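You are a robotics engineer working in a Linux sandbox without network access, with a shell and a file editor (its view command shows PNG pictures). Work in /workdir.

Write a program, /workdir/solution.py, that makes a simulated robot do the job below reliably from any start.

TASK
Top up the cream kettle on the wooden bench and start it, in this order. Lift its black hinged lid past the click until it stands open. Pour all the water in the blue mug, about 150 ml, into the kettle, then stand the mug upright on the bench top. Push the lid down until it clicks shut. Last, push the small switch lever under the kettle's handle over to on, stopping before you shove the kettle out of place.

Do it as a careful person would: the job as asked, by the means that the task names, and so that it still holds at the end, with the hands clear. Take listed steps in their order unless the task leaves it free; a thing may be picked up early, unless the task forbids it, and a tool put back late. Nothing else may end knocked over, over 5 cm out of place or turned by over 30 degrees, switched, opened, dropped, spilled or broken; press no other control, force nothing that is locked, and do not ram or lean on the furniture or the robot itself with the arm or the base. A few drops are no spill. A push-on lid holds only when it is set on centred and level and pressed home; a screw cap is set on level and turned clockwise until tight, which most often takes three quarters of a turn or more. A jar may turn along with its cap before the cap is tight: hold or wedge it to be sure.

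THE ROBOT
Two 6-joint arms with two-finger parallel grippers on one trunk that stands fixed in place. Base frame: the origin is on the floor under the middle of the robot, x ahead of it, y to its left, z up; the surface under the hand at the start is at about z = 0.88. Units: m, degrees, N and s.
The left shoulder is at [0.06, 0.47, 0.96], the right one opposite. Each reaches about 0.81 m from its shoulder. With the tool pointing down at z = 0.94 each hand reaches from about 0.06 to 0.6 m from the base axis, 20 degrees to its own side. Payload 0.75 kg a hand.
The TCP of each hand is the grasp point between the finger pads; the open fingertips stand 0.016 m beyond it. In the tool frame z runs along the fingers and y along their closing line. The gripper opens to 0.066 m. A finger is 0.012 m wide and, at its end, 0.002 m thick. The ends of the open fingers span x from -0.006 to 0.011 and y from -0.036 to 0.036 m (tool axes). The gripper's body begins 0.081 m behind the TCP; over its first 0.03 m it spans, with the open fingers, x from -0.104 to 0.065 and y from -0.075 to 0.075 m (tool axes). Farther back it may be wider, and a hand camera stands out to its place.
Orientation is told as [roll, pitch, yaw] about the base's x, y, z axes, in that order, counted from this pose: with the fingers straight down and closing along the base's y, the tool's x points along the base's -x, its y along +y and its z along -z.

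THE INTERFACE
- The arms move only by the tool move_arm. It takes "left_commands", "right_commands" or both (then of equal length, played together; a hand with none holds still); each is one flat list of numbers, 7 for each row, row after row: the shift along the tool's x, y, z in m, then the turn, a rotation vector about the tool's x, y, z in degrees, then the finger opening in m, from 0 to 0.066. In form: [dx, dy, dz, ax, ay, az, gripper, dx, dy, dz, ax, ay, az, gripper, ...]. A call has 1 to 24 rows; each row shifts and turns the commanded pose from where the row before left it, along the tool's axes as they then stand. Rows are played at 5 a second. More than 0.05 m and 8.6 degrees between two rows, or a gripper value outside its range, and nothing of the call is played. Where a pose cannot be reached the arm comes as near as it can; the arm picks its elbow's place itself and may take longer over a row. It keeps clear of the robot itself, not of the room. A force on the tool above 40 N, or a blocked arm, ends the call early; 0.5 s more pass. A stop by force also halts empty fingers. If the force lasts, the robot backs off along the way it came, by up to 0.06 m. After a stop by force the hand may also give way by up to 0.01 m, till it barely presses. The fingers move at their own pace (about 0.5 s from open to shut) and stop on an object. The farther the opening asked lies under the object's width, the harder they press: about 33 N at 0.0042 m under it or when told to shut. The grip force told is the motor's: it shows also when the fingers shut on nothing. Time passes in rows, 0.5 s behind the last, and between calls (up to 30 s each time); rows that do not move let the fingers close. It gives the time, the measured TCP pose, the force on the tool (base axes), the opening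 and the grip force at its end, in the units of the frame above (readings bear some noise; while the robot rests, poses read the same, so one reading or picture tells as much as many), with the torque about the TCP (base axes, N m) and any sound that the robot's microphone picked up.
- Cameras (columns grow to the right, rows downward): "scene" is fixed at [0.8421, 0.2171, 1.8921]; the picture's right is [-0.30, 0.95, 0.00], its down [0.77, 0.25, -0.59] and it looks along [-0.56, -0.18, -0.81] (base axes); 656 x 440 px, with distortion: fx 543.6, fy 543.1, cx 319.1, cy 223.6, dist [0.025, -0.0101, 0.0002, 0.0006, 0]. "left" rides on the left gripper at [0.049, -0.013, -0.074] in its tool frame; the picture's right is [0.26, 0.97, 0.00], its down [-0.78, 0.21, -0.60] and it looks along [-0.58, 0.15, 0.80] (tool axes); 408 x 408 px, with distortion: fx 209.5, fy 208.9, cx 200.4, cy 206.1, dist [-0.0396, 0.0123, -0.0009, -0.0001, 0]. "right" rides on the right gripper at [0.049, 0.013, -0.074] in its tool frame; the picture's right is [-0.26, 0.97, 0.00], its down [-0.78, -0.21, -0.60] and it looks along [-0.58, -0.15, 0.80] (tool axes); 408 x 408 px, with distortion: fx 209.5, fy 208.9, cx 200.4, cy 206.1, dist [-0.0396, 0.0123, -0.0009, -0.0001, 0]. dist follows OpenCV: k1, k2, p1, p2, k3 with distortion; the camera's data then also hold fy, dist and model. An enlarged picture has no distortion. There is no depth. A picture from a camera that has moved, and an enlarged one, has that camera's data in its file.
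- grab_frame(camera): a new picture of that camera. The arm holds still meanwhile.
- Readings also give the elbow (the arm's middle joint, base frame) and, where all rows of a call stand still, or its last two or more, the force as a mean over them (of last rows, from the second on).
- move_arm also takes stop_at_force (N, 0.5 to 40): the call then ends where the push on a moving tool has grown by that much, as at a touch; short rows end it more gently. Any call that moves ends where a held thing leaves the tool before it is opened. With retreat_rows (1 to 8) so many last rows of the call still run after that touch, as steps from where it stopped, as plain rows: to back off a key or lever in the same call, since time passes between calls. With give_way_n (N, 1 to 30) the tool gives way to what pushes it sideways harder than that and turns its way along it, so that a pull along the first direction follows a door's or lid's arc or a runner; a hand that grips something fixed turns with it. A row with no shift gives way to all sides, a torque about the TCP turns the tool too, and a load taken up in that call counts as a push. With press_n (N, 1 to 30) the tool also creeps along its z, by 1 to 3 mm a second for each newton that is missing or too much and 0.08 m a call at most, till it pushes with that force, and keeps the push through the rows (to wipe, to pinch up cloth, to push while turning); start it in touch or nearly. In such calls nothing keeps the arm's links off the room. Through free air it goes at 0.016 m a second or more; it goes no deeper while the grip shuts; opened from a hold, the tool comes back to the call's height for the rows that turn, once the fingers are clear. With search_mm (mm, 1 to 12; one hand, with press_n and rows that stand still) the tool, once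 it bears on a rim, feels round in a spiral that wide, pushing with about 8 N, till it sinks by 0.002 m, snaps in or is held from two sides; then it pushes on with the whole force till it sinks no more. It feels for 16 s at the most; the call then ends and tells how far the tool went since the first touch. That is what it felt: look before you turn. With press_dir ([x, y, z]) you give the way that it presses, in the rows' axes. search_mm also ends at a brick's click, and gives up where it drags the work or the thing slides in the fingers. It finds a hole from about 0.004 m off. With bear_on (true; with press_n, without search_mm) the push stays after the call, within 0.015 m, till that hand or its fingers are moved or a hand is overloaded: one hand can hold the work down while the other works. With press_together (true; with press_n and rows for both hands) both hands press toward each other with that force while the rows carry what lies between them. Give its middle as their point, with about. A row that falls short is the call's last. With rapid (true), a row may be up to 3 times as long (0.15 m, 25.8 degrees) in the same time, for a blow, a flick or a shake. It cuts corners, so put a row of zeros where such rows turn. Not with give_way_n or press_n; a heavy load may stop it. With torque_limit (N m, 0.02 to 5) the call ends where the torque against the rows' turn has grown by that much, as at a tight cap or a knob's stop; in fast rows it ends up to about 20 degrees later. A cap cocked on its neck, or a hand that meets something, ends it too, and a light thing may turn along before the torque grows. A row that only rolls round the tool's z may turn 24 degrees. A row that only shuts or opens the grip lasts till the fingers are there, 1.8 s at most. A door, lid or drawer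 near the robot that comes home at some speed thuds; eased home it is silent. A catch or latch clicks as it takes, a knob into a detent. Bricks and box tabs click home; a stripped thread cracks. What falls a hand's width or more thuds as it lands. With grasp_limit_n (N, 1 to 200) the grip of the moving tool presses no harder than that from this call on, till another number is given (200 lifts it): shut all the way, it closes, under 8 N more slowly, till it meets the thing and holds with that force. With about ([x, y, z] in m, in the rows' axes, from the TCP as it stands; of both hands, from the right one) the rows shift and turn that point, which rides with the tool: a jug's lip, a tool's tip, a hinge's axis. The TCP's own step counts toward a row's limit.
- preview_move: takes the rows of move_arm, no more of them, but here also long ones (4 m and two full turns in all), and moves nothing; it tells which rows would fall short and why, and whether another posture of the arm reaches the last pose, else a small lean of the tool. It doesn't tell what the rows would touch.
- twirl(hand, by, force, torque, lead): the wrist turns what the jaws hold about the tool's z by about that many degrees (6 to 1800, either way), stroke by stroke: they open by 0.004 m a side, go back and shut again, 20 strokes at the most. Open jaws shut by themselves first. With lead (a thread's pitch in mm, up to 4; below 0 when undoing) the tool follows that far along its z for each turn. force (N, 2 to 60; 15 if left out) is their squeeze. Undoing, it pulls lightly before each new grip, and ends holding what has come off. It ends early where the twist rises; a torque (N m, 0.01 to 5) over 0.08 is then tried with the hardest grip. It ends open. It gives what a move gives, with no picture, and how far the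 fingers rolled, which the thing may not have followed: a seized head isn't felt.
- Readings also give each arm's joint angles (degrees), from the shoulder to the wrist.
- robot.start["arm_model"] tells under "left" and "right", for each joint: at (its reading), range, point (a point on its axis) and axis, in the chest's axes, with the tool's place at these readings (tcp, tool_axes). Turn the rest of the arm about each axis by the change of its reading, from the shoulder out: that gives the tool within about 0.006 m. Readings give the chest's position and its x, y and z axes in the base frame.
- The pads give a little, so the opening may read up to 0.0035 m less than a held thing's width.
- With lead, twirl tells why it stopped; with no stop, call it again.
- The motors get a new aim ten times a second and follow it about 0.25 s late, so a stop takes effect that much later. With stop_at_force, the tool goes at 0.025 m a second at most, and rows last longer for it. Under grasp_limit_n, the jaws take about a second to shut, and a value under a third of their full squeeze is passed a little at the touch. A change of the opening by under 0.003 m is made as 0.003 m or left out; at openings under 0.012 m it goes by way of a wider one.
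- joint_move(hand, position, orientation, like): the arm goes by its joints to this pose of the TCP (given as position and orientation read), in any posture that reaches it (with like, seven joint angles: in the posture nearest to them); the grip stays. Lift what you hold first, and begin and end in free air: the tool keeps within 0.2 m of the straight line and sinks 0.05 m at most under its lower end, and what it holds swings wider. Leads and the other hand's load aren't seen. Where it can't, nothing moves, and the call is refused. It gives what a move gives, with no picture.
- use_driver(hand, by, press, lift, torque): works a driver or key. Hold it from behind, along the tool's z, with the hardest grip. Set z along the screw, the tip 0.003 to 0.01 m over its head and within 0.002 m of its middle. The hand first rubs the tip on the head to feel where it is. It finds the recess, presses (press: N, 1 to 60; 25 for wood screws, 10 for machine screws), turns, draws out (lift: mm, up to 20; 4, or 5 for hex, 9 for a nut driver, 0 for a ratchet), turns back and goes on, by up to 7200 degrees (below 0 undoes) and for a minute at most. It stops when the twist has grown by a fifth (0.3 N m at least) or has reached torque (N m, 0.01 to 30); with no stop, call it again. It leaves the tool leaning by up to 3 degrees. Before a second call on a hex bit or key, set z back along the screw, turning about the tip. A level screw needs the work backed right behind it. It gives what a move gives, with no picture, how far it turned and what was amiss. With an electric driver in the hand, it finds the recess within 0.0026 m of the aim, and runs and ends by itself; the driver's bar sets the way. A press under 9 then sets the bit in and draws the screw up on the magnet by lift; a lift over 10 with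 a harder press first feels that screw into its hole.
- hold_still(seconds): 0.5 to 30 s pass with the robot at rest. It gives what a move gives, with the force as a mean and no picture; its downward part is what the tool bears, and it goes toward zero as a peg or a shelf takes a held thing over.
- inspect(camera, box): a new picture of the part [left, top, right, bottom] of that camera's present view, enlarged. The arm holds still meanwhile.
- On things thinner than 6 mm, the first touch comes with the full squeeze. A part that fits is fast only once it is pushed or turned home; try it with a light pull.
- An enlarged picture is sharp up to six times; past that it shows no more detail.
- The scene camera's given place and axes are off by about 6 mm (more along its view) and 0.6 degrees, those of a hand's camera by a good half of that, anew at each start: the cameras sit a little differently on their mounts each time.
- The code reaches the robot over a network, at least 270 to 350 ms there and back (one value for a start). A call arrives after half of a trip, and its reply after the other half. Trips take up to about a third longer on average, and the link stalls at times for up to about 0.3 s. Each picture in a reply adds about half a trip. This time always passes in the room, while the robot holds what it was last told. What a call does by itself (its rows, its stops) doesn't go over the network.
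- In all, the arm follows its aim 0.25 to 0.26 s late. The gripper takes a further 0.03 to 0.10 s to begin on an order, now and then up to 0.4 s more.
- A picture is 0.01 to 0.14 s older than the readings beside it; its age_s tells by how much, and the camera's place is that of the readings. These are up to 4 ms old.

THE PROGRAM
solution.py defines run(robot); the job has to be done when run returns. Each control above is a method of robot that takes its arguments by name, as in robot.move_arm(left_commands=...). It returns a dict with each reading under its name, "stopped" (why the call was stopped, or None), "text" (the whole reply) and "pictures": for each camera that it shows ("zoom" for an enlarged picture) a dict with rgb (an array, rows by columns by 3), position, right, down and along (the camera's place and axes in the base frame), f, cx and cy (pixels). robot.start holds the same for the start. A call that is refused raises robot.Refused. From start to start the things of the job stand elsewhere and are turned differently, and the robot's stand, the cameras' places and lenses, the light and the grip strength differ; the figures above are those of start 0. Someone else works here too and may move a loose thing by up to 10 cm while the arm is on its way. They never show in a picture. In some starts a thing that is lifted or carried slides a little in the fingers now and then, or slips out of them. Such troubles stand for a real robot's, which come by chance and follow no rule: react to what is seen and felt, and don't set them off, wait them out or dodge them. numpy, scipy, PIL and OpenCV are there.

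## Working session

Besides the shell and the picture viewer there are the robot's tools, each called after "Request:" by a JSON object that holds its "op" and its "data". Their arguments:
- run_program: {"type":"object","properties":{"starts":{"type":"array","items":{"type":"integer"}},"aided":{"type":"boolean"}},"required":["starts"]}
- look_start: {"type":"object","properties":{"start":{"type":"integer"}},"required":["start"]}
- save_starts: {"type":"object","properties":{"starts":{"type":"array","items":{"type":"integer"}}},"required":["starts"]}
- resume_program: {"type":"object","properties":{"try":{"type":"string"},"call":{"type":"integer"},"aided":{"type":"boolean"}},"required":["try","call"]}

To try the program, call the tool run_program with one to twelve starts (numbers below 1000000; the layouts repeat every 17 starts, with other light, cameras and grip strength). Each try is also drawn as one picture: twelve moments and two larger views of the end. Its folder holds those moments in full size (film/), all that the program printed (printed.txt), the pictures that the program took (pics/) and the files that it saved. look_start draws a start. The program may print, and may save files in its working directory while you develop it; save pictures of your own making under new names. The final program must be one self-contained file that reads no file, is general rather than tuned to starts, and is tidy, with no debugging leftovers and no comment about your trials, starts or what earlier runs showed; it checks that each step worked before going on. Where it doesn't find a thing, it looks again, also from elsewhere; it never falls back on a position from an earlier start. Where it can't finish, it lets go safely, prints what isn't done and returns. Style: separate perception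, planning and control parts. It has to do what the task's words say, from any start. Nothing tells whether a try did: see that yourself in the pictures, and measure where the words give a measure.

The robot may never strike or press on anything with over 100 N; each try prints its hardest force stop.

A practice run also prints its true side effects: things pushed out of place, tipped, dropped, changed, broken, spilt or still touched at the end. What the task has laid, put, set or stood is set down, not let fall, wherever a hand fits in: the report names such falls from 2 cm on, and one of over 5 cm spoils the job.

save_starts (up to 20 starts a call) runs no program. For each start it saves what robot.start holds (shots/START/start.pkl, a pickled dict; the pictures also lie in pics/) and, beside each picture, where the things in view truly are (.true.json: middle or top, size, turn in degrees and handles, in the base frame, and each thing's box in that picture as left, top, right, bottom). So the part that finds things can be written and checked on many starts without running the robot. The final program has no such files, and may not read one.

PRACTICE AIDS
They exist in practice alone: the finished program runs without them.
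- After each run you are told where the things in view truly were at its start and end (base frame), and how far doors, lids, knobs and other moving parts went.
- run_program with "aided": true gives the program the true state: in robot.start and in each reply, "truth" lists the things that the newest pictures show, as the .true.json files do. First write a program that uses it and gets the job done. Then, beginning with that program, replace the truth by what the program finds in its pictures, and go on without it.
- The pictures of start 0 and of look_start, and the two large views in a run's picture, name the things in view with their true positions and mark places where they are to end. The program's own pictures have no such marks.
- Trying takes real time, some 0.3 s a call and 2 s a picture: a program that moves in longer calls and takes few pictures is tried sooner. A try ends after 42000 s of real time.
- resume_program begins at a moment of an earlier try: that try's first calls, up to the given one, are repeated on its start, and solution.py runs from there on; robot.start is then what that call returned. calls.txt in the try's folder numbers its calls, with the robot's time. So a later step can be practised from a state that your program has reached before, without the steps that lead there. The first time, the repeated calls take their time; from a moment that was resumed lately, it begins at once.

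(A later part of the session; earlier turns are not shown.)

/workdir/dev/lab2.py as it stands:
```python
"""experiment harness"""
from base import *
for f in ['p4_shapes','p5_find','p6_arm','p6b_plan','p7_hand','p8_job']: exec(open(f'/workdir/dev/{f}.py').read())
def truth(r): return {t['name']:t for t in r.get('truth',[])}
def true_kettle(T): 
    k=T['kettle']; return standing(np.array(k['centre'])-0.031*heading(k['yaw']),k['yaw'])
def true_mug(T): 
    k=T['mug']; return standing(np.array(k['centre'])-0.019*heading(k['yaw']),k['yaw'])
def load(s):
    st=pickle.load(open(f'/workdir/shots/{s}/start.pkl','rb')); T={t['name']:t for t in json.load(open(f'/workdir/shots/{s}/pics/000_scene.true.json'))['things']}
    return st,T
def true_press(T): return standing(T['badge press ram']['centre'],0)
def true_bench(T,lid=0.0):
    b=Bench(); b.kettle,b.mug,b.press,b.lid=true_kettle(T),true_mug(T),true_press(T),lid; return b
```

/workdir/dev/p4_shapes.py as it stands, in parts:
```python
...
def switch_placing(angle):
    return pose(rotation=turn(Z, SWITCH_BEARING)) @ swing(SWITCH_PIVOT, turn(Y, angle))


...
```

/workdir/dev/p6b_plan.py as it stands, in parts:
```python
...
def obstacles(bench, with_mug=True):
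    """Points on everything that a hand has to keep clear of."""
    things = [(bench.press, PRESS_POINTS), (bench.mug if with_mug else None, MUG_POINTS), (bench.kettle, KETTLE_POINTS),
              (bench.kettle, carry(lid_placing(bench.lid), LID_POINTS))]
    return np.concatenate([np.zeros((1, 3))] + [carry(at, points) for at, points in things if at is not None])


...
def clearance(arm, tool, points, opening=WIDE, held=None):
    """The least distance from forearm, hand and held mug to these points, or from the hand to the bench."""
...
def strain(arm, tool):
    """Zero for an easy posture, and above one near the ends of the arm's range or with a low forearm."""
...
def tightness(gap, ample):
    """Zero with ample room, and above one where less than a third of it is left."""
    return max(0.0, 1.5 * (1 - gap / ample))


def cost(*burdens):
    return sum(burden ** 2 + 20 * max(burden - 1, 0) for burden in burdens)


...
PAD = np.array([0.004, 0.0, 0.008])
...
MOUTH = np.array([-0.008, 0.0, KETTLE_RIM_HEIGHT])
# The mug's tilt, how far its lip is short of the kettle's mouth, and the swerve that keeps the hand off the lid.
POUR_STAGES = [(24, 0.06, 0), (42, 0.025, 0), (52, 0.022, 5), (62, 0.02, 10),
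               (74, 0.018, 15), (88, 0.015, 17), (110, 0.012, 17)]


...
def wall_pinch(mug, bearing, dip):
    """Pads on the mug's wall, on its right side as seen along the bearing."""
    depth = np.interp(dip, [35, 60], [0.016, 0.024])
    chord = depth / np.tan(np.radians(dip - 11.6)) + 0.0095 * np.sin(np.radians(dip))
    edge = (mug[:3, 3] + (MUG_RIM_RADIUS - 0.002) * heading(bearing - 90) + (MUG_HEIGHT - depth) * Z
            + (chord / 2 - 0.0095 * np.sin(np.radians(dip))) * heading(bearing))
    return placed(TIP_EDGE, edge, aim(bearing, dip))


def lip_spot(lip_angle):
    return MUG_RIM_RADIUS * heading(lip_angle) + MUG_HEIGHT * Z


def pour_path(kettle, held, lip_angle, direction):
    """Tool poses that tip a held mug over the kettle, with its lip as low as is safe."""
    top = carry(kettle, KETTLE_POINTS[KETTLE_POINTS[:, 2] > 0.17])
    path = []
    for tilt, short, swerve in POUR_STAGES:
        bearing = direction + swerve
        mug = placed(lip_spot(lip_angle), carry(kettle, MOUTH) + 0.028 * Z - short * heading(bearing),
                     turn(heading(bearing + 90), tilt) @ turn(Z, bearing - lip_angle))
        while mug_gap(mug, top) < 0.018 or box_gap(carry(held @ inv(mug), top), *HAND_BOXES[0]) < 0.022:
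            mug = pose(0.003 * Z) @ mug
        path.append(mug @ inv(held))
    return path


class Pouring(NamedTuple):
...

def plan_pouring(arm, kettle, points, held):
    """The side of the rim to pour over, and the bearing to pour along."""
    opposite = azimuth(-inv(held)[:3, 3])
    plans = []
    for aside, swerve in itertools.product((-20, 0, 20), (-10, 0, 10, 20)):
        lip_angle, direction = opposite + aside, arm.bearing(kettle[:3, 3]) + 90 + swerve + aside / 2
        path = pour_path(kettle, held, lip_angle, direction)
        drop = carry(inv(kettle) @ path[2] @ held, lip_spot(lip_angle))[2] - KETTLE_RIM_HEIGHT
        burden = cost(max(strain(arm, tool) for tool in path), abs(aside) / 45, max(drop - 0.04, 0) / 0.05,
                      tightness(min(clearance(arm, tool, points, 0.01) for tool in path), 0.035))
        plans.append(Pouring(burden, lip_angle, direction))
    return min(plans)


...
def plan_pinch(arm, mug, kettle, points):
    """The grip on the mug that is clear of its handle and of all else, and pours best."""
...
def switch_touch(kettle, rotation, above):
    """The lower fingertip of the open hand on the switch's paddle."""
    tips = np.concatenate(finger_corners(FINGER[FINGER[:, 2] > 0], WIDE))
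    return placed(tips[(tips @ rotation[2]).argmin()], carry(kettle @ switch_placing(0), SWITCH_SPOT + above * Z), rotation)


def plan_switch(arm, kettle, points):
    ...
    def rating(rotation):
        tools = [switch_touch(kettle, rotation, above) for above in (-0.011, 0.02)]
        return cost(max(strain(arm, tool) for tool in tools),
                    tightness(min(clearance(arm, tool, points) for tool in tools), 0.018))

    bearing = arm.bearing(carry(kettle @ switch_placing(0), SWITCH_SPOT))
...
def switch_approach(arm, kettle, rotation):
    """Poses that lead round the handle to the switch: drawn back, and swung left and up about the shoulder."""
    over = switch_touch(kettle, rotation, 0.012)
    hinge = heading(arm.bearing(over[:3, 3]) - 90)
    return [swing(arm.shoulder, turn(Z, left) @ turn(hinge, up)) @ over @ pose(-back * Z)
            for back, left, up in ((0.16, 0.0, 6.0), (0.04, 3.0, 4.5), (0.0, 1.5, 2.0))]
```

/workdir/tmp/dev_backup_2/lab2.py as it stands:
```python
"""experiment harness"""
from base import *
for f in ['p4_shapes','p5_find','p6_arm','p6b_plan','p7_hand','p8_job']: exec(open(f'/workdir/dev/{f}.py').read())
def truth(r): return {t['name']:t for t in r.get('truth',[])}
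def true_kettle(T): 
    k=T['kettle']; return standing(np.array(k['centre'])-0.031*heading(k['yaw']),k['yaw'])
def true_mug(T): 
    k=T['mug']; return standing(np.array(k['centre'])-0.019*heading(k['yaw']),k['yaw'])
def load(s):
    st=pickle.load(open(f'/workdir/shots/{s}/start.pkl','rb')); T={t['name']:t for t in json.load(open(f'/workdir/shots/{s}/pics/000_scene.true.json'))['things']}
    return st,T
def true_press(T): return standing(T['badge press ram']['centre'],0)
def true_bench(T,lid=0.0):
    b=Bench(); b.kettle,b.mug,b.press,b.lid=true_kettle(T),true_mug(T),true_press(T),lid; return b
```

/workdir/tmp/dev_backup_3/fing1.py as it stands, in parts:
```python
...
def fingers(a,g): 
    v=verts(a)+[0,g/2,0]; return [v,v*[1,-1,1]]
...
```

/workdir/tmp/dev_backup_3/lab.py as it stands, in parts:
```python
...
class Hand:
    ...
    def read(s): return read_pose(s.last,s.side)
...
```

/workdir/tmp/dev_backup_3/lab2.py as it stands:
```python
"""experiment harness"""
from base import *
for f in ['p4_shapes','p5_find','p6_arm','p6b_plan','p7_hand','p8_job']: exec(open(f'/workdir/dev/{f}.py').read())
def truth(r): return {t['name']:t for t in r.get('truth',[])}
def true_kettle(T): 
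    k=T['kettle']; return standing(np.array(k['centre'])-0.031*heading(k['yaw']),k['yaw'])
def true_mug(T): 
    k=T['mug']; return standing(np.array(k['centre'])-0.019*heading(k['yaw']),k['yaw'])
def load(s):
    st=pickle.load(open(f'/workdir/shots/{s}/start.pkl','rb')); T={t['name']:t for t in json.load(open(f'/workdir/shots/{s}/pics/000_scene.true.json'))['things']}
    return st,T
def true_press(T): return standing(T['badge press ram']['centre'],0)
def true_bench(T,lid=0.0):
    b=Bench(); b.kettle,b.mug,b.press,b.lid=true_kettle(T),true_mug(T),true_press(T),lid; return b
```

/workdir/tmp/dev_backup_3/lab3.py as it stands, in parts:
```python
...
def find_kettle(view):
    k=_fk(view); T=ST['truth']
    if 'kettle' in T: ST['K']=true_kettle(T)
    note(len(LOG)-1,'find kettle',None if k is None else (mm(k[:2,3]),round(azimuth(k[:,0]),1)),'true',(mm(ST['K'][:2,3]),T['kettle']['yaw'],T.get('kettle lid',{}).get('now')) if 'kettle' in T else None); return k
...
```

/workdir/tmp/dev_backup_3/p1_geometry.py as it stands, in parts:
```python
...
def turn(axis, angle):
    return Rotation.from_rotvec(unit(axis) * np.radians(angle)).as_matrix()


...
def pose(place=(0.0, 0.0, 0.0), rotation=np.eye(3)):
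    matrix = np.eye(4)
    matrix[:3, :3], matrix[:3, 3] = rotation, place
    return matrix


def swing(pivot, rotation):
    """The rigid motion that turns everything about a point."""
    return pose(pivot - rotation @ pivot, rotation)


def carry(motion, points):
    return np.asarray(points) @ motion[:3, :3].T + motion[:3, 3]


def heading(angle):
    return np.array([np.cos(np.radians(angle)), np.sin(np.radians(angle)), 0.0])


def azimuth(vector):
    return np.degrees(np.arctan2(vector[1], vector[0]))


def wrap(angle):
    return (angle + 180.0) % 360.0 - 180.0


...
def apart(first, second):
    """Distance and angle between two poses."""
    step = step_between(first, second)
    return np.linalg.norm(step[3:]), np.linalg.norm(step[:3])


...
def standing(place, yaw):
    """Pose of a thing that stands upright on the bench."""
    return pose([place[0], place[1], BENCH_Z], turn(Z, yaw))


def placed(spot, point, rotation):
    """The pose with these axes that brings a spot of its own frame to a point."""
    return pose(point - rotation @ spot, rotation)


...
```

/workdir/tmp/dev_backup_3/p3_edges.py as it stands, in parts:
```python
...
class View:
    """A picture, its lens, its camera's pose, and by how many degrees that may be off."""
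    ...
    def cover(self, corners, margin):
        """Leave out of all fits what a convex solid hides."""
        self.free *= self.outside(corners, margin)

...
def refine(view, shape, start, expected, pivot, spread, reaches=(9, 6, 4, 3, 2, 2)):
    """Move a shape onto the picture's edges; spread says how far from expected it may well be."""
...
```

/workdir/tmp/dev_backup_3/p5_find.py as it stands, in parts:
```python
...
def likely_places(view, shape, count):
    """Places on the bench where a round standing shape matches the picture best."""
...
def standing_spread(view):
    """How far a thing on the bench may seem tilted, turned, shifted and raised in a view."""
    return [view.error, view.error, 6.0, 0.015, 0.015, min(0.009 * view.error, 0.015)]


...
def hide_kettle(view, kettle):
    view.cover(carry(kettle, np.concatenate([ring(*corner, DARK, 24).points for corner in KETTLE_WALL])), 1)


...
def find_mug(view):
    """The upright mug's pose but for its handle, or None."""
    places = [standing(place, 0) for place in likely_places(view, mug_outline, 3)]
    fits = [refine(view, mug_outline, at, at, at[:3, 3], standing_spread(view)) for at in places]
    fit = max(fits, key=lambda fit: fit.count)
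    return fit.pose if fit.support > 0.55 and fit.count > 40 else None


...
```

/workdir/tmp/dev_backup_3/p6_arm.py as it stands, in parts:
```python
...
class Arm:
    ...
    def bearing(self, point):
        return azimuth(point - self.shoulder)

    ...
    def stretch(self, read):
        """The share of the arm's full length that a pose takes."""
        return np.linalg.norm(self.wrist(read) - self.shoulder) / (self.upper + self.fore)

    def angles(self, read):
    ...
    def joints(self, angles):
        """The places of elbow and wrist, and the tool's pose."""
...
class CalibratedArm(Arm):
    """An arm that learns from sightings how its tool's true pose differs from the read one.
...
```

```bash
cd /workdir/dev; cat > t10.py <<'E'
from lab2 import *
np.set_printoptions(precision=3)
for s in eval(sys.argv[1]):
    st,T=load(s); b=true_bench(T); K=b.kettle; L=CalibratedArm(st,'left'); pts=obstacles(b); bearing=L.bearing(carry(K@switch_placing(0),SWITCH_SPOT)); R=[]
    print(s,K[:2,3],b.mug[:2,3])
    for swerve,dip,roll in itertools.product(range(-45,-8,3),range(24,43,3),(-85,-95,-105,-115)):
        rot=aim(bearing+swerve,dip,roll); tools=[switch_touch(K,rot,a) for a in (-0.011,0.02)]+switch_approach(L,K,rot)[:0:-1]
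        c=[clearance(L,t,pts) for t in tools]; sn=max(strain(L,t) for t in tools[:2])
        e,w,_=L.joints(L.angles(tools[0])); P=np.linspace(e,w,30)
        R.append((cost(sn,tightness(min(c),0.018)),swerve,dip,roll,L.stretch(tools[0]),P[P[:,1]>0.22,2].min(initial=2),*c))
    for r in sorted(R)[:8]: print('  ',np.array(r))
E
python3 t10.py "[11,0,12]"
cat > t11.py <<'E'
from lab2 import *
for s in range(17):
    st,T=load(s); K=true_kettle(T); M=true_mug(T); o=f'{s}'
    for hide in (0,1):
        v=View(st['pictures']['scene']); k=find_kettle(v); hide_kettle(v,k); m=pose((k-K)[:3,3])@M
        if hide: v.cover(carry(m,MUG_POINTS),6)
        places=[standing(p,0) for p in likely_places(v,mug_outline,3)]
        fits=[refine(v,mug_outline,at,at,at[:3,3],standing_spread(v)) for at in places]; f=max(fits,key=lambda f:f.count)
        o+=' | %.2f %d off %.0f'%(f.support,f.count,apart(f.pose,m)[0]*1000)
    print(o)
E
python3 t11.py
```

```text
11 [ 0.505 -0.05 ] [ 0.362 -0.256]
   [   3.017  -27.      30.    -105.       0.958    1.063    0.011    0.009    0.012    0.03 ]
   [  3.497 -24.     33.    -95.      0.958   1.073   0.006   0.008   0.008   0.02 ]
   [  4.669 -24.     33.    -85.      0.961   1.072   0.007   0.006   0.009   0.026]
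   [   4.757  -30.      30.    -105.       0.967    1.059    0.01     0.01     0.015    0.036]
   [  4.93  -30.     30.    -85.      0.966   1.061   0.007   0.007   0.016   0.037]
   [  5.014 -21.     33.    -85.      0.954   1.075   0.005   0.007   0.007   0.02 ]
   [  5.189 -21.     30.    -85.      0.941   1.071   0.007   0.005   0.004   0.02 ]
   [  5.312 -15.     27.    -85.      0.915   1.074   0.004   0.005   0.004   0.008]
0 [ 0.45  -0.108] [ 0.371 -0.308]
   [   0.952  -27.      24.    -115.       0.94     1.063    0.015    0.013    0.027    0.049]
   [   1.055  -24.      24.    -115.       0.93     1.067    0.012    0.01     0.023    0.043]
   [   1.088  -27.      27.    -115.       0.951    1.067    0.015    0.014    0.026    0.049]
   [  1.134 -30.     24.    -85.      0.945   1.064   0.013   0.012   0.024   0.051]
   [   1.145  -30.      24.    -105.       0.947    1.062    0.012    0.012    0.025    0.052]
   [   1.19   -24.      27.    -115.       0.941    1.072    0.013    0.011    0.022    0.043]
   [  1.235 -33.     24.    -95.      0.951   1.06    0.012   0.012   0.025   0.055]
   [  1.395 -27.     24.    -85.      0.935   1.071   0.009   0.008   0.02    0.045]
12 [ 0.5   -0.005] [ 0.412 -0.177]
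   [   1.036  -33.      33.    -105.       0.937    1.063    0.012    0.013    0.014    0.034]
   [   1.068  -33.      36.    -105.       0.948    1.071    0.015    0.015    0.016    0.032]
   [   1.23   -30.      33.    -105.       0.927    1.064    0.013    0.009    0.012    0.028]
   [   1.245  -36.      33.    -105.       0.947    1.06     0.012    0.012    0.018    0.039]
   [   1.291  -30.      36.    -105.       0.939    1.074    0.011    0.01     0.015    0.027]
   [  1.326 -36.     33.    -85.      0.945   1.063   0.012   0.01    0.019   0.039]
   [  1.39  -27.     33.    -95.      0.913   1.068   0.007   0.008   0.006   0.019]
   [  1.408 -30.     36.    -85.      0.938   1.075   0.009   0.009   0.013   0.029]
0 | 0.64 119 off 5 | 0.20 39 off 207
1 | 0.70 108 off 4 | 0.23 43 off 162
2 | 0.68 87 off 5 | 0.24 45 off 396
3 | 0.70 126 off 2 | 0.39 71 off 514
4 | 0.61 100 off 1 | 0.29 54 off 216
5 | 0.78 72 off 5 | 0.38 67 off 443
6 | 0.41 69 off 411 | 0.41 69 off 411
7 | 0.66 116 off 11 | 0.32 36 off 266
8 | 0.64 124 off 1 | 0.23 44 off 207
9 | 0.83 145 off 4 | 0.35 59 off 438
10 | 0.73 129 off 5 | 0.38 68 off 544
11 | 0.73 128 off 4 | 0.33 60 off 502
12 | 0.72 101 off 3 | 0.35 68 off 454
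13 | 0.71 78 off 7 | 0.27 48 off 279
14 | 0.85 92 off 3 | 0.25 44 off 263
15 | 0.59 80 off 2 | 0.30 55 off 213
16 | 0.84 122 off 1 | 0.34 62 off 362
```

```bash
cd /workdir/dev; python3 - <<'E'
def sub(f,a,b):
    s=open(f).read(); assert s.count(a)==1,(f,a,s.count(a)); open(f,'w').write(s.replace(a,b))
sub('p5_find.py','fit.support > 0.55 and fit.count > 40','fit.support > 0.5 and fit.count > 40')
sub('p6b_plan.py','''        return cost(max(strain(arm, tool) for tool in tools),
                    tightness(min(clearance(arm, tool, points) for tool in tools), 0.018))
''','''        room = min(clearance(arm, tool, points) for tool in tools + switch_approach(arm, kettle, rotation)[-1:])
        return cost(max(strain(arm, tool) for tool in tools), tightness(room, 0.018))
''')
sub('p6b_plan.py','''            + (chord / 2 - 0.0095 * np.sin(np.radians(dip))) * heading(bearing))''','''            + (chord / 2 - 0.0095 * np.sin(np.radians(dip)) - 0.0035) * heading(bearing))''')
sub('p6b_plan.py','''def plan_pouring(arm, kettle, points, held):
    """The side of the rim to pour over, and the bearing to pour along."""
    opposite = azimuth(-inv(held)[:3, 3])
    plans = []
    for aside, swerve in itertools.product((-20, 0, 20), (-10, 0, 10, 20)):
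        lip_angle, direction = opposite + aside, arm.bearing(kettle[:3, 3]) + 90 + swerve + aside / 2
        path = pour_path(kettle, held, lip_angle, direction)
        drop = carry(inv(kettle) @ path[2] @ held, lip_spot(lip_angle))[2] - KETTLE_RIM_HEIGHT
        burden = cost(max(strain(arm, tool) for tool in path), abs(aside) / 45, max(drop - 0.04, 0) / 0.05,
                      tightness(min(clearance(arm, tool, points, 0.01) for tool in path), 0.035))
        plans.append(Pouring(burden, lip_angle, direction))
    return min(plans)
''','''def rate_pouring(arm, kettle, points, held, lip_angle, direction, stage=0):
    """What it costs, from a stage on, to pour over this side of the rim along this bearing."""
    path = pour_path(kettle, held, lip_angle, direction)
    drop = carry(inv(kettle) @ path[2] @ held, lip_spot(lip_angle))[2] - KETTLE_RIM_HEIGHT
    aside = wrap(lip_angle - azimuth(-inv(held)[:3, 3]))
    room = min(clearance(arm, tool, points, 0.01) for tool in path[stage:])
    return Pouring(cost(max(strain(arm, tool) for tool in path[stage:]), abs(aside) / 55,
                        max(drop - 0.04, 0) / 0.05, tightness(room, 0.035)), lip_angle, direction)


def plan_pouring(arm, kettle, points, held):
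    opposite, across = azimuth(-inv(held)[:3, 3]), arm.bearing(kettle[:3, 3]) + 90
    return min(rate_pouring(arm, kettle, points, held, opposite + aside, across + swerve + aside / 2)
               for aside, swerve in itertools.product(range(-40, 41, 20), range(-30, 21, 10)))


def adapt_pouring(arm, kettle, points, held, plan, stage):
    """A plan near the present one that suits the way the mug now sits in the fingers."""
    def rating(change):
        changed = rate_pouring(arm, kettle, points, held, plan.lip_angle + change[0], plan.direction + change[1], stage)
        return changed._replace(cost=changed.cost + np.hypot(*change) / 60)

    return min(map(rating, itertools.product((-10, 0, 10), (-12, -6, 0, 6, 12))))
''')
E
cat > tplan.py <<'E'
from lab2 import *
for s in eval(sys.argv[1]):
    st,T=load(s); b=true_bench(T,82); K,M=b.kettle,b.mug; R=CalibratedArm(st,'right'); t=time.time()
    pts=obstacles(b,False); o=plan_pinch(R,M,K,pts); G=wall_pinch(M,*o[1:]); t1=time.time()-t
    x='%d %.2f sw %d dip %d h %d room %.3f %.1fs'%(s,o.cost,round(o.bearing-R.bearing(M[:3,3])),o.dip,wrap(azimuth(M[:,0])-o.bearing+90),clearance(R,G,pts,0.035),t1)
    for sw in eval(sys.argv[2]):
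        held=swing(PAD,turn(Y,sw))@inv(G)@M; pl=plan_pouring(R,K,pts,held); path=pour_path(K,held,*pl[1:]); aside=round(wrap(pl.lip_angle-azimuth(-inv(held)[:3,3])))
        x+=' | %.2f a%d s%d str %.2f rm %.0f'%(pl.cost,aside,round(pl.direction-R.bearing(K[:3,3])-90-aside/2),max(R.stretch(p) for p in path),1000*min(clearance(R,p,pts,0.01) for p in path))
    print(x)
E
python3 tplan.py "range(17)" "[-17,-8,0,8,17]"; python3 t7.py 017_start14 | head -20
```

```text
0 0.16 sw 40 dip 46 h -72 room 0.066 2.8s | 1.32 a20 s10 str 0.93 rm 16 | 0.76 a0 s10 str 0.90 rm 19 | 0.58 a0 s0 str 0.85 rm 20 | 0.45 a0 s-10 str 0.82 rm 21 | 0.30 a0 s-20 str 0.79 rm 24
1 0.02 sw -10 dip 54 h 53 room 0.074 2.9s | 1.79 a20 s20 str 0.95 rm 15 | 0.78 a0 s20 str 0.92 rm 22 | 0.55 a0 s10 str 0.86 rm 22 | 0.39 a0 s0 str 0.82 rm 24 | 0.40 a0 s-10 str 0.78 rm 22
2 0.94 sw 20 dip 46 h -61 room 0.028 2.9s | 4.28 a20 s0 str 0.97 rm 13 | 0.98 a20 s0 str 0.92 rm 23 | 0.55 a0 s0 str 0.90 rm 22 | 0.41 a0 s-10 str 0.87 rm 22 | 0.28 a0 s-20 str 0.84 rm 24
3 0.08 sw -20 dip 46 h -91 room 0.100 2.8s | 2.38 a20 s0 str 0.96 rm 12 | 0.98 a20 s0 str 0.91 rm 23 | 0.49 a0 s0 str 0.89 rm 22 | 0.41 a0 s-10 str 0.86 rm 22 | 0.29 a0 s-20 str 0.83 rm 24
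4 0.13 sw 30 dip 46 h 120 room 0.064 3.0s | 1.64 a20 s10 str 0.96 rm 18 | 0.84 a0 s10 str 0.93 rm 22 | 0.49 a0 s0 str 0.88 rm 22 | 0.34 a0 s-10 str 0.85 rm 24 | 0.29 a0 s-20 str 0.82 rm 24
5 0.07 sw -20 dip 46 h 94 room 0.068 2.9s | 0.77 a0 s20 str 0.93 rm 23 | 0.49 a0 s10 str 0.86 rm 24 | 0.48 a0 s0 str 0.81 rm 22 | 0.41 a0 s-10 str 0.79 rm 22 | 0.29 a0 s-20 str 0.75 rm 24
6 0.07 sw -20 dip 46 h 62 room 0.064 2.8s | 0.94 a0 s20 str 0.94 rm 24 | 0.48 a0 s10 str 0.88 rm 25 | 0.48 a0 s0 str 0.83 rm 23 | 0.41 a0 s-10 str 0.80 rm 22 | 0.28 a0 s-20 str 0.77 rm 24
7 0.12 sw 30 dip 46 h 110 room 0.100 2.9s | 1.75 a20 s10 str 0.96 rm 18 | 0.85 a0 s10 str 0.93 rm 22 | 0.49 a0 s0 str 0.88 rm 22 | 0.33 a0 s-10 str 0.85 rm 24 | 0.29 a0 s-20 str 0.82 rm 24
8 0.20 sw 20 dip 38 h 118 room 0.076 3.0s | 0.98 a20 s0 str 0.93 rm 22 | 0.50 a0 s0 str 0.90 rm 24 | 0.44 a0 s-10 str 0.87 rm 22 | 0.34 a0 s-20 str 0.85 rm 23 | 0.30 a0 s-30 str 0.82 rm 24
9 0.41 sw -60 dip 38 h 53 room 0.074 3.0s | 1.09 a20 s0 str 0.94 rm 22 | 0.60 a0 s0 str 0.91 rm 24 | 0.44 a0 s-10 str 0.88 rm 22 | 0.35 a0 s-20 str 0.86 rm 23 | 0.31 a0 s-30 str 0.83 rm 23
10 0.25 sw -30 dip 38 h -108 room 0.087 3.1s | 4.71 a0 s0 str 0.97 rm 15 | 0.75 a0 s0 str 0.93 rm 24 | 0.53 a0 s-10 str 0.90 rm 22 | 0.38 a0 s-20 str 0.87 rm 23 | 0.37 a0 s-20 str 0.82 rm 23
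11 0.27 sw 40 dip 38 h -74 room 0.058 3.0s | 5.62 a20 s0 str 0.98 rm 18 | 0.99 a20 s-10 str 0.93 rm 23 | 0.67 a0 s0 str 0.91 rm 22 | 0.48 a0 s-10 str 0.88 rm 23 | 0.36 a0 s-20 str 0.85 rm 23
12 0.19 sw 20 dip 38 h -96 room 0.088 3.0s | 9.41 a0 s20 str 1.07 rm 24 | 2.95 a20 s0 str 0.97 rm 23 | 1.11 a0 s0 str 0.95 rm 23 | 0.67 a0 s-10 str 0.92 rm 23 | 0.42 a0 s-20 str 0.89 rm 23
13 0.19 sw 20 dip 38 h 67 room 0.088 3.0s | 9.40 a20 s0 str 1.00 rm 23 | 1.22 a20 s-10 str 0.95 rm 23 | 0.84 a0 s0 str 0.93 rm 23 | 0.48 a0 s-10 str 0.90 rm 23 | 0.31 a0 s-20 str 0.87 rm 24
14 1.19 sw 30 dip 38 h -64 room 0.022 2.9s | 9.41 a0 s20 str 1.07 rm 24 | 4.41 a20 s-10 str 0.97 rm 23 | 1.23 a0 s0 str 0.96 rm 23 | 0.76 a0 s-10 str 0.93 rm 23 | 0.47 a0 s-20 str 0.89 rm 23
15 0.18 sw 30 dip 46 h 129 room 0.069 3.1s | 1.38 a20 s10 str 0.94 rm 17 | 0.66 a0 s10 str 0.91 rm 21 | 0.49 a0 s0 str 0.86 rm 22 | 0.30 a0 s-10 str 0.83 rm 25 | 0.29 a0 s-20 str 0.80 rm 24
16 0.75 sw -70 dip 38 h -140 room 0.038 3.4s | 9.83 a-20 s20 str 1.03 rm 20 | 3.78 a0 s0 str 0.97 rm 24 | 1.37 a0 s0 str 0.93 rm 23 | 1.11 a-20 s10 str 0.92 rm 18 | 0.90 a-20 s10 str 0.89 rm 20
017_start14 planned dip 38 depth 17.1 ahead 14.9 roll 0.2
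017_start14 12 0.66 28 dip 47 depth 16.8 ahead 13.1 roll -1.0 tilt 9/12 [  3.1 -11.9   2. ]
017_start14 14 0.81 34 dip 47 depth 16.7 ahead 12.1 roll -1.2 tilt 27/29 [-5.4 -6.1  5.3]
017_start14 17 0.89 36 dip 46 depth 14.8 ahead 8.2 roll -5.4 tilt 31/31 [-6.   0.5  3.1]
017_start14 20 0.90 49 dip 49 depth 14.3 ahead 1.3 roll -4.7 tilt 26/25 [1.3 3.8 1.8]
     017_start14 0.66 0.81 0.95 0.97 0.89 0.95 0.91 0.90 0.89 0.88 0.85
```

```bash
cd /workdir/dev; cat > t12.py <<'E'
from lab2 import *
np.set_printoptions(precision=2)
s=int(sys.argv[1]); st,T=load(s); b=true_bench(T,82); K,M=b.kettle,b.mug; R=CalibratedArm(st,'right'); pts=obstacles(b,False)
for dip in eval(sys.argv[2]):
    held=swing(PAD,turn(Y,38-dip))@inv(wall_pinch(M,40,38))@M
    opp=azimuth(-inv(held)[:3,3]); across=R.bearing(K[:3,3])+90
    print('dip',dip,np.degrees(np.arcsin(-held[2,2])).round())
    for aside in (-40,-20,0,20,40):
        for d in range(-30,41,10):
            path=pour_path(K,held,opp+aside,across+d)
            S=np.array([R.stretch(p) for p in path]); C=np.array([clearance(R,p,pts,0.01) for p in path])*1000
            H=np.array([carry(inv(K)@p@held,lip_spot(opp+aside))[2]-KETTLE_RIM_HEIGHT for p in path])*1000
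            if S.min()<0.97 and C.max()>15: print('  ',aside,d,S,C.round().astype(int),H.round().astype(int))
E
python3 t12.py 14 "[50]"
```

```text
dip 50 50.0
   -40 0 [1.11 1.12 1.11 1.08 1.04 1.   0.94] [68 50 32 16 12  5  0] [31 58 49 37 28 28 28]
   -40 10 [1.14 1.13 1.1  1.07 1.02 0.97 0.9 ] [68 54 35 25 18  8  5] [34 61 49 40 28 28 28]
   -40 20 [1.18 1.14 1.11 1.07 1.01 0.95 0.87] [65 54 40 27 12 11 11] [37 61 49 40 28 28 28]
   -40 30 [1.22 1.16 1.12 1.07 1.01 0.94 0.84] [62 43 30 18  7 10 13] [40 64 49 40 31 28 28]
   -40 40 [1.26 1.18 1.13 1.08 1.01 0.93 0.83] [57 30 18  6  5 11 20] [43 64 52 40 31 28 28]
   -20 -10 [1.03 1.07 1.05 1.03 0.99 0.97 0.94] [73 44 35 15  6 11  6] [34 61 49 37 28 28 43]
   -20 0 [1.05 1.06 1.04 1.01 0.97 0.93 0.89] [73 50 37 21 15 22 14] [31 58 49 37 28 28 43]
   -20 10 [1.08 1.06 1.04 1.   0.95 0.9  0.85] [76 57 40 29 26 27 17] [34 61 49 40 28 28 40]
   -20 20 [1.11 1.07 1.04 1.   0.94 0.89 0.82] [74 56 44 37 30 22 17] [37 61 49 40 28 28 40]
   -20 30 [1.15 1.09 1.04 1.   0.94 0.88 0.81] [71 50 39 31 21 18 19] [40 64 49 40 31 28 40]
   -20 40 [1.19 1.1  1.06 1.01 0.95 0.88 0.8 ] [60 38 28 20 12 15 22] [43 64 52 40 31 28 37]
   0 -20 [1.   1.06 1.04 1.01 0.98 0.96 0.94] [70 26 16 14  3  3 11] [43 64 52 40 31 28 52]
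   0 -10 [1.   1.03 1.01 0.98 0.94 0.92 0.9 ] [64 30 24 20  9 13 20] [34 61 49 37 28 28 52]
   0 0 [1.01 1.02 0.99 0.96 0.91 0.88 0.85] [61 36 32 26 19 24 23] [31 58 49 37 28 28 52]
   0 10 [1.03 1.01 0.98 0.94 0.89 0.85 0.82] [63 42 40 35 30 24 24] [34 61 49 40 28 28 52]
   0 20 [1.05 1.01 0.97 0.93 0.88 0.84 0.8 ] [66 48 48 42 30 24 24] [37 61 49 40 28 31 52]
   0 30 [1.08 1.02 0.98 0.93 0.88 0.83 0.79] [65 53 47 39 31 25 25] [40 64 49 40 31 34 52]
   0 40 [1.12 1.03 0.99 0.94 0.89 0.84 0.79] [61 46 36 29 27 23 23] [43 64 52 40 31 34 52]
   20 -20 [1.01 1.06 1.03 1.   0.97 0.95 0.93] [60 16  4  1  4  5 10] [43 64 52 40 40 55 76]
   20 -10 [0.99 1.02 0.99 0.96 0.93 0.91 0.89] [54 19 11 11 15 15 19] [34 61 49 37 40 55 76]
   20 0 [0.99 1.   0.97 0.93 0.89 0.87 0.85] [52 23 19 22 22 22 24] [31 58 49 37 40 52 76]
   20 10 [1.   0.98 0.94 0.91 0.87 0.84 0.82] [56 28 27 30 22 23 23] [34 61 49 40 40 52 73]
   20 20 [1.01 0.97 0.93 0.89 0.85 0.83 0.8 ] [55 34 34 32 24 23 22] [37 61 49 40 43 55 76]
   20 30 [1.03 0.97 0.92 0.88 0.85 0.82 0.8 ] [51 40 42 29 25 25 23] [40 64 49 40 46 58 79]
   20 40 [1.06 0.98 0.93 0.89 0.85 0.83 0.81] [47 46 45 29 23 24 24] [43 64 52 40 43 58 82]
   40 -20 [1.04 1.08 1.05 1.01 0.99 0.97 0.94] [48  2  0  0  0  0  0] [43 64 52 43 58 76 91]
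   40 -10 [1.01 1.04 1.01 0.97 0.94 0.92 0.9 ] [43  9  0  0  0  0  5] [34 61 49 43 58 76 91]
   40 0 [1.   1.01 0.97 0.93 0.9  0.89 0.87] [38 13  6  7 10  9 13] [31 58 49 43 58 76 91]
   40 10 [1.   0.98 0.94 0.9  0.87 0.85 0.84] [39 17 14 17 18 20 22] [34 61 49 43 58 76 94]
   40 20 [1.   0.96 0.92 0.88 0.85 0.83 0.83] [42 22 21 24 23 23 23] [37 61 49 43 58 76 94]
   40 30 [1.01 0.95 0.9  0.86 0.84 0.82 0.82] [38 27 28 24 24 23 24] [40 64 49 43 58 76 97]
   40 40 [1.02 0.94 0.9  0.86 0.84 0.82 0.83] [34 33 35 24 24 23 24] [43 64 52 43 58 76 97]
```

```bash
cd /workdir/dev; python3 - <<'E'
def sub(f,a,b):
    s=open(f).read(); assert s.count(a)==1,(f,a,s.count(a)); open(f,'w').write(s.replace(a,b))
sub('p6b_plan.py','''# The mug's tilt, how far its lip is short of the kettle's mouth, and the swerve that keeps the hand off the lid.
POUR_STAGES = [(24, 0.06, 0), (42, 0.025, 0), (52, 0.022, 5), (62, 0.02, 10),
               (74, 0.018, 15), (88, 0.015, 17), (110, 0.012, 17)]
''','''# The mug's tilt; how far its lip is short of the kettle's mouth, and beside it toward the robot;
# and the swerve that keeps the hand off the lid.
POUR_STAGES = [(24, 0.06, 0.06, 0), (42, 0.025, 0.03, 0), (52, 0.022, 0.013, 5), (62, 0.02, 0.007, 10),
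               (74, 0.018, 0.003, 15), (88, 0.015, 0.0, 17), (110, 0.012, 0.0, 17)]
''')
sub('p6b_plan.py','''    for tilt, short, swerve in POUR_STAGES:
        bearing = direction + swerve
        mug = placed(lip_spot(lip_angle), carry(kettle, MOUTH) + 0.028 * Z - short * heading(bearing),
                     turn(heading(bearing + 90), tilt) @ turn(Z, bearing - lip_angle))
''','''    for tilt, short, beside, swerve in POUR_STAGES:
        bearing = direction + swerve
        lip = carry(kettle, MOUTH) + turn(Z, bearing) @ [-short, beside, 0.028]
        mug = placed(lip_spot(lip_angle), lip, turn(heading(bearing + 90), tilt) @ turn(Z, bearing - lip_angle))
''')
E
python3 tplan.py "range(17)" "[-17,-8,0,8,17]"; python3 t12.py 14 "[50]" | grep -E "^ +(0|20) "
```

```text
0 0.16 sw 40 dip 46 h -72 room 0.066 2.8s | 0.84 a0 s20 str 0.89 rm 19 | 0.64 a0 s10 str 0.85 rm 21 | 0.51 a0 s0 str 0.82 rm 22 | 0.38 a0 s-10 str 0.79 rm 23 | 0.33 a0 s-20 str 0.77 rm 24
1 0.02 sw -10 dip 54 h 53 room 0.074 2.8s | 0.82 a20 s10 str 0.86 rm 20 | 0.65 a0 s20 str 0.85 rm 22 | 0.53 a0 s10 str 0.81 rm 22 | 0.37 a0 s0 str 0.78 rm 24 | 0.40 a0 s-10 str 0.75 rm 22
2 0.94 sw 20 dip 46 h -61 room 0.028 2.8s | 0.86 a20 s0 str 0.91 rm 20 | 0.47 a0 s10 str 0.89 rm 24 | 0.46 a0 s0 str 0.86 rm 22 | 0.41 a0 s-10 str 0.84 rm 22 | 0.28 a0 s-20 str 0.81 rm 24
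3 0.00 sw 0 dip 54 h -111 room 0.111 2.7s | 1.50 a20 s20 str 0.96 rm 24 | 0.83 a0 s20 str 0.93 rm 22 | 0.54 a0 s10 str 0.89 rm 22 | 0.37 a0 s0 str 0.86 rm 24 | 0.28 a0 s-10 str 0.83 rm 25
4 0.13 sw 30 dip 46 h 120 room 0.064 3.0s | 0.68 a0 s20 str 0.92 rm 22 | 0.51 a0 s10 str 0.87 rm 23 | 0.49 a0 s0 str 0.84 rm 22 | 0.32 a0 s-10 str 0.82 rm 25 | 0.32 a0 s-20 str 0.79 rm 24
5 0.07 sw -20 dip 46 h 94 room 0.068 2.8s | 0.57 a0 s20 str 0.85 rm 24 | 0.46 a0 s10 str 0.81 rm 24 | 0.46 a0 s0 str 0.78 rm 22 | 0.41 a0 s-10 str 0.76 rm 22 | 0.29 a0 s-20 str 0.73 rm 24
6 0.07 sw -20 dip 46 h 62 room 0.064 2.8s | 0.56 a0 s20 str 0.87 rm 24 | 0.47 a0 s10 str 0.82 rm 25 | 0.46 a0 s0 str 0.79 rm 23 | 0.41 a0 s-10 str 0.77 rm 22 | 0.28 a0 s-20 str 0.74 rm 24
7 0.12 sw 30 dip 46 h 110 room 0.100 2.9s | 0.68 a0 s20 str 0.92 rm 23 | 0.51 a0 s10 str 0.87 rm 24 | 0.49 a0 s0 str 0.84 rm 22 | 0.32 a0 s-10 str 0.82 rm 25 | 0.32 a0 s-20 str 0.79 rm 24
8 0.08 sw 20 dip 46 h 118 room 0.074 3.1s | 0.75 a20 s0 str 0.91 rm 22 | 0.54 a0 s0 str 0.91 rm 23 | 0.40 a0 s-10 str 0.88 rm 22 | 0.26 a0 s-20 str 0.86 rm 25 | 0.31 a0 s-30 str 0.84 rm 24
9 0.29 sw -60 dip 46 h 53 room 0.079 2.9s | 0.86 a20 s0 str 0.92 rm 22 | 0.59 a0 s10 str 0.90 rm 22 | 0.44 a0 s0 str 0.87 rm 23 | 0.30 a0 s-20 str 0.87 rm 24 | 0.31 a0 s-30 str 0.85 rm 24
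10 0.09 sw -20 dip 46 h -118 room 0.085 2.8s | 1.60 a20 s10 str 0.95 rm 24 | 0.63 a0 s10 str 0.92 rm 25 | 0.45 a0 s0 str 0.89 rm 23 | 0.40 a0 s-10 str 0.86 rm 22 | 0.27 a0 s-20 str 0.84 rm 24
11 0.27 sw 40 dip 38 h -74 room 0.058 2.9s | 0.95 a20 s0 str 0.92 rm 23 | 0.62 a0 s0 str 0.91 rm 23 | 0.48 a0 s-10 str 0.89 rm 22 | 0.42 a0 s-20 str 0.87 rm 22 | 0.40 a0 s-20 str 0.83 rm 23
12 0.19 sw 20 dip 38 h -96 room 0.088 2.9s | 1.34 a20 s10 str 0.95 rm 23 | 0.91 a0 s10 str 0.94 rm 24 | 0.60 a0 s0 str 0.91 rm 23 | 0.42 a0 s-10 str 0.89 rm 23 | 0.34 a0 s-20 str 0.86 rm 23
13 0.19 sw 20 dip 38 h 67 room 0.088 2.9s | 1.04 a20 s0 str 0.93 rm 23 | 0.77 a0 s0 str 0.93 rm 24 | 0.58 a0 s-10 str 0.91 rm 22 | 0.45 a0 s-10 str 0.87 rm 23 | 0.34 a0 s-20 str 0.84 rm 24
14 0.87 sw 30 dip 46 h -64 room 0.034 2.8s | 6.46 a40 s0 str 0.98 rm 19 | 1.33 a20 s0 str 0.96 rm 23 | 0.96 a20 s-10 str 0.93 rm 23 | 0.70 a0 s0 str 0.92 rm 23 | 0.48 a0 s-10 str 0.89 rm 22
15 0.17 sw 40 dip 46 h 119 room 0.067 3.0s | 0.79 a0 s20 str 0.90 rm 19 | 0.60 a0 s10 str 0.85 rm 22 | 0.49 a0 s0 str 0.82 rm 22 | 0.35 a0 s-10 str 0.80 rm 24 | 0.33 a0 s-20 str 0.77 rm 24
16 0.65 sw -80 dip 54 h -130 room 0.051 3.1s | 9.03 a0 s20 str 1.00 rm 24 | 1.33 a0 s20 str 0.95 rm 22 | 0.86 a0 s10 str 0.92 rm 22 | 0.56 a0 s0 str 0.89 rm 24 | 0.33 a0 s-20 str 0.87 rm 24
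   0 -30 [0.92 1.06 1.06 1.04 1.02 1.01 1.  ] [71 43 17  7  0  0  2] [28 76 58 43 31 28 55]
   0 -20 [0.92 1.03 1.02 1.01 0.98 0.96 0.94] [75 47 25 19  5  3 11] [34 70 52 43 31 28 52]
   0 -10 [0.91 1.   0.99 0.97 0.94 0.92 0.9 ] [74 55 34 26 11 13 20] [31 67 49 40 28 28 52]
   0 0 [0.92 0.98 0.97 0.95 0.91 0.88 0.85] [75 61 43 30 21 24 23] [28 58 46 37 28 28 52]
   0 10 [0.94 0.97 0.96 0.93 0.89 0.85 0.82] [78 69 50 39 32 24 24] [28 55 46 40 28 28 52]
   0 20 [0.97 0.97 0.96 0.92 0.88 0.84 0.8 ] [83 76 57 46 31 24 24] [28 55 49 40 28 31 52]
   0 30 [1.01 0.98 0.96 0.93 0.88 0.83 0.79] [83 81 59 46 32 25 25] [28 55 49 40 31 34 52]
   0 40 [1.05 1.   0.97 0.94 0.89 0.84 0.79] [84 73 48 36 29 23 23] [28 55 49 40 31 34 52]
   20 -30 [0.94 1.07 1.06 1.03 1.01 1.   0.98] [73 33  4  0  0  0  0] [28 76 58 43 40 55 76]
   20 -20 [0.92 1.02 1.01 0.99 0.96 0.95 0.93] [73 37 12  6  6  5 10] [34 70 52 43 40 55 76]
   20 -10 [0.91 0.99 0.98 0.95 0.92 0.91 0.89] [69 43 21 17 17 15 19] [31 67 49 40 40 55 76]
   20 0 [0.9  0.96 0.95 0.92 0.89 0.87 0.85] [69 47 30 28 23 22 24] [28 58 46 37 40 52 76]
   20 10 [0.91 0.94 0.92 0.9  0.86 0.84 0.82] [69 55 38 33 23 23 23] [28 55 46 40 40 52 73]
   20 20 [0.93 0.93 0.91 0.88 0.85 0.83 0.8 ] [64 62 46 32 24 23 22] [28 55 49 40 43 55 76]
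   20 30 [0.96 0.93 0.91 0.88 0.85 0.82 0.8 ] [61 65 47 29 22 25 23] [28 55 49 40 43 58 79]
   20 40 [0.99 0.94 0.92 0.88 0.85 0.83 0.81] [62 64 47 30 22 24 24] [28 55 49 40 43 58 82]
```

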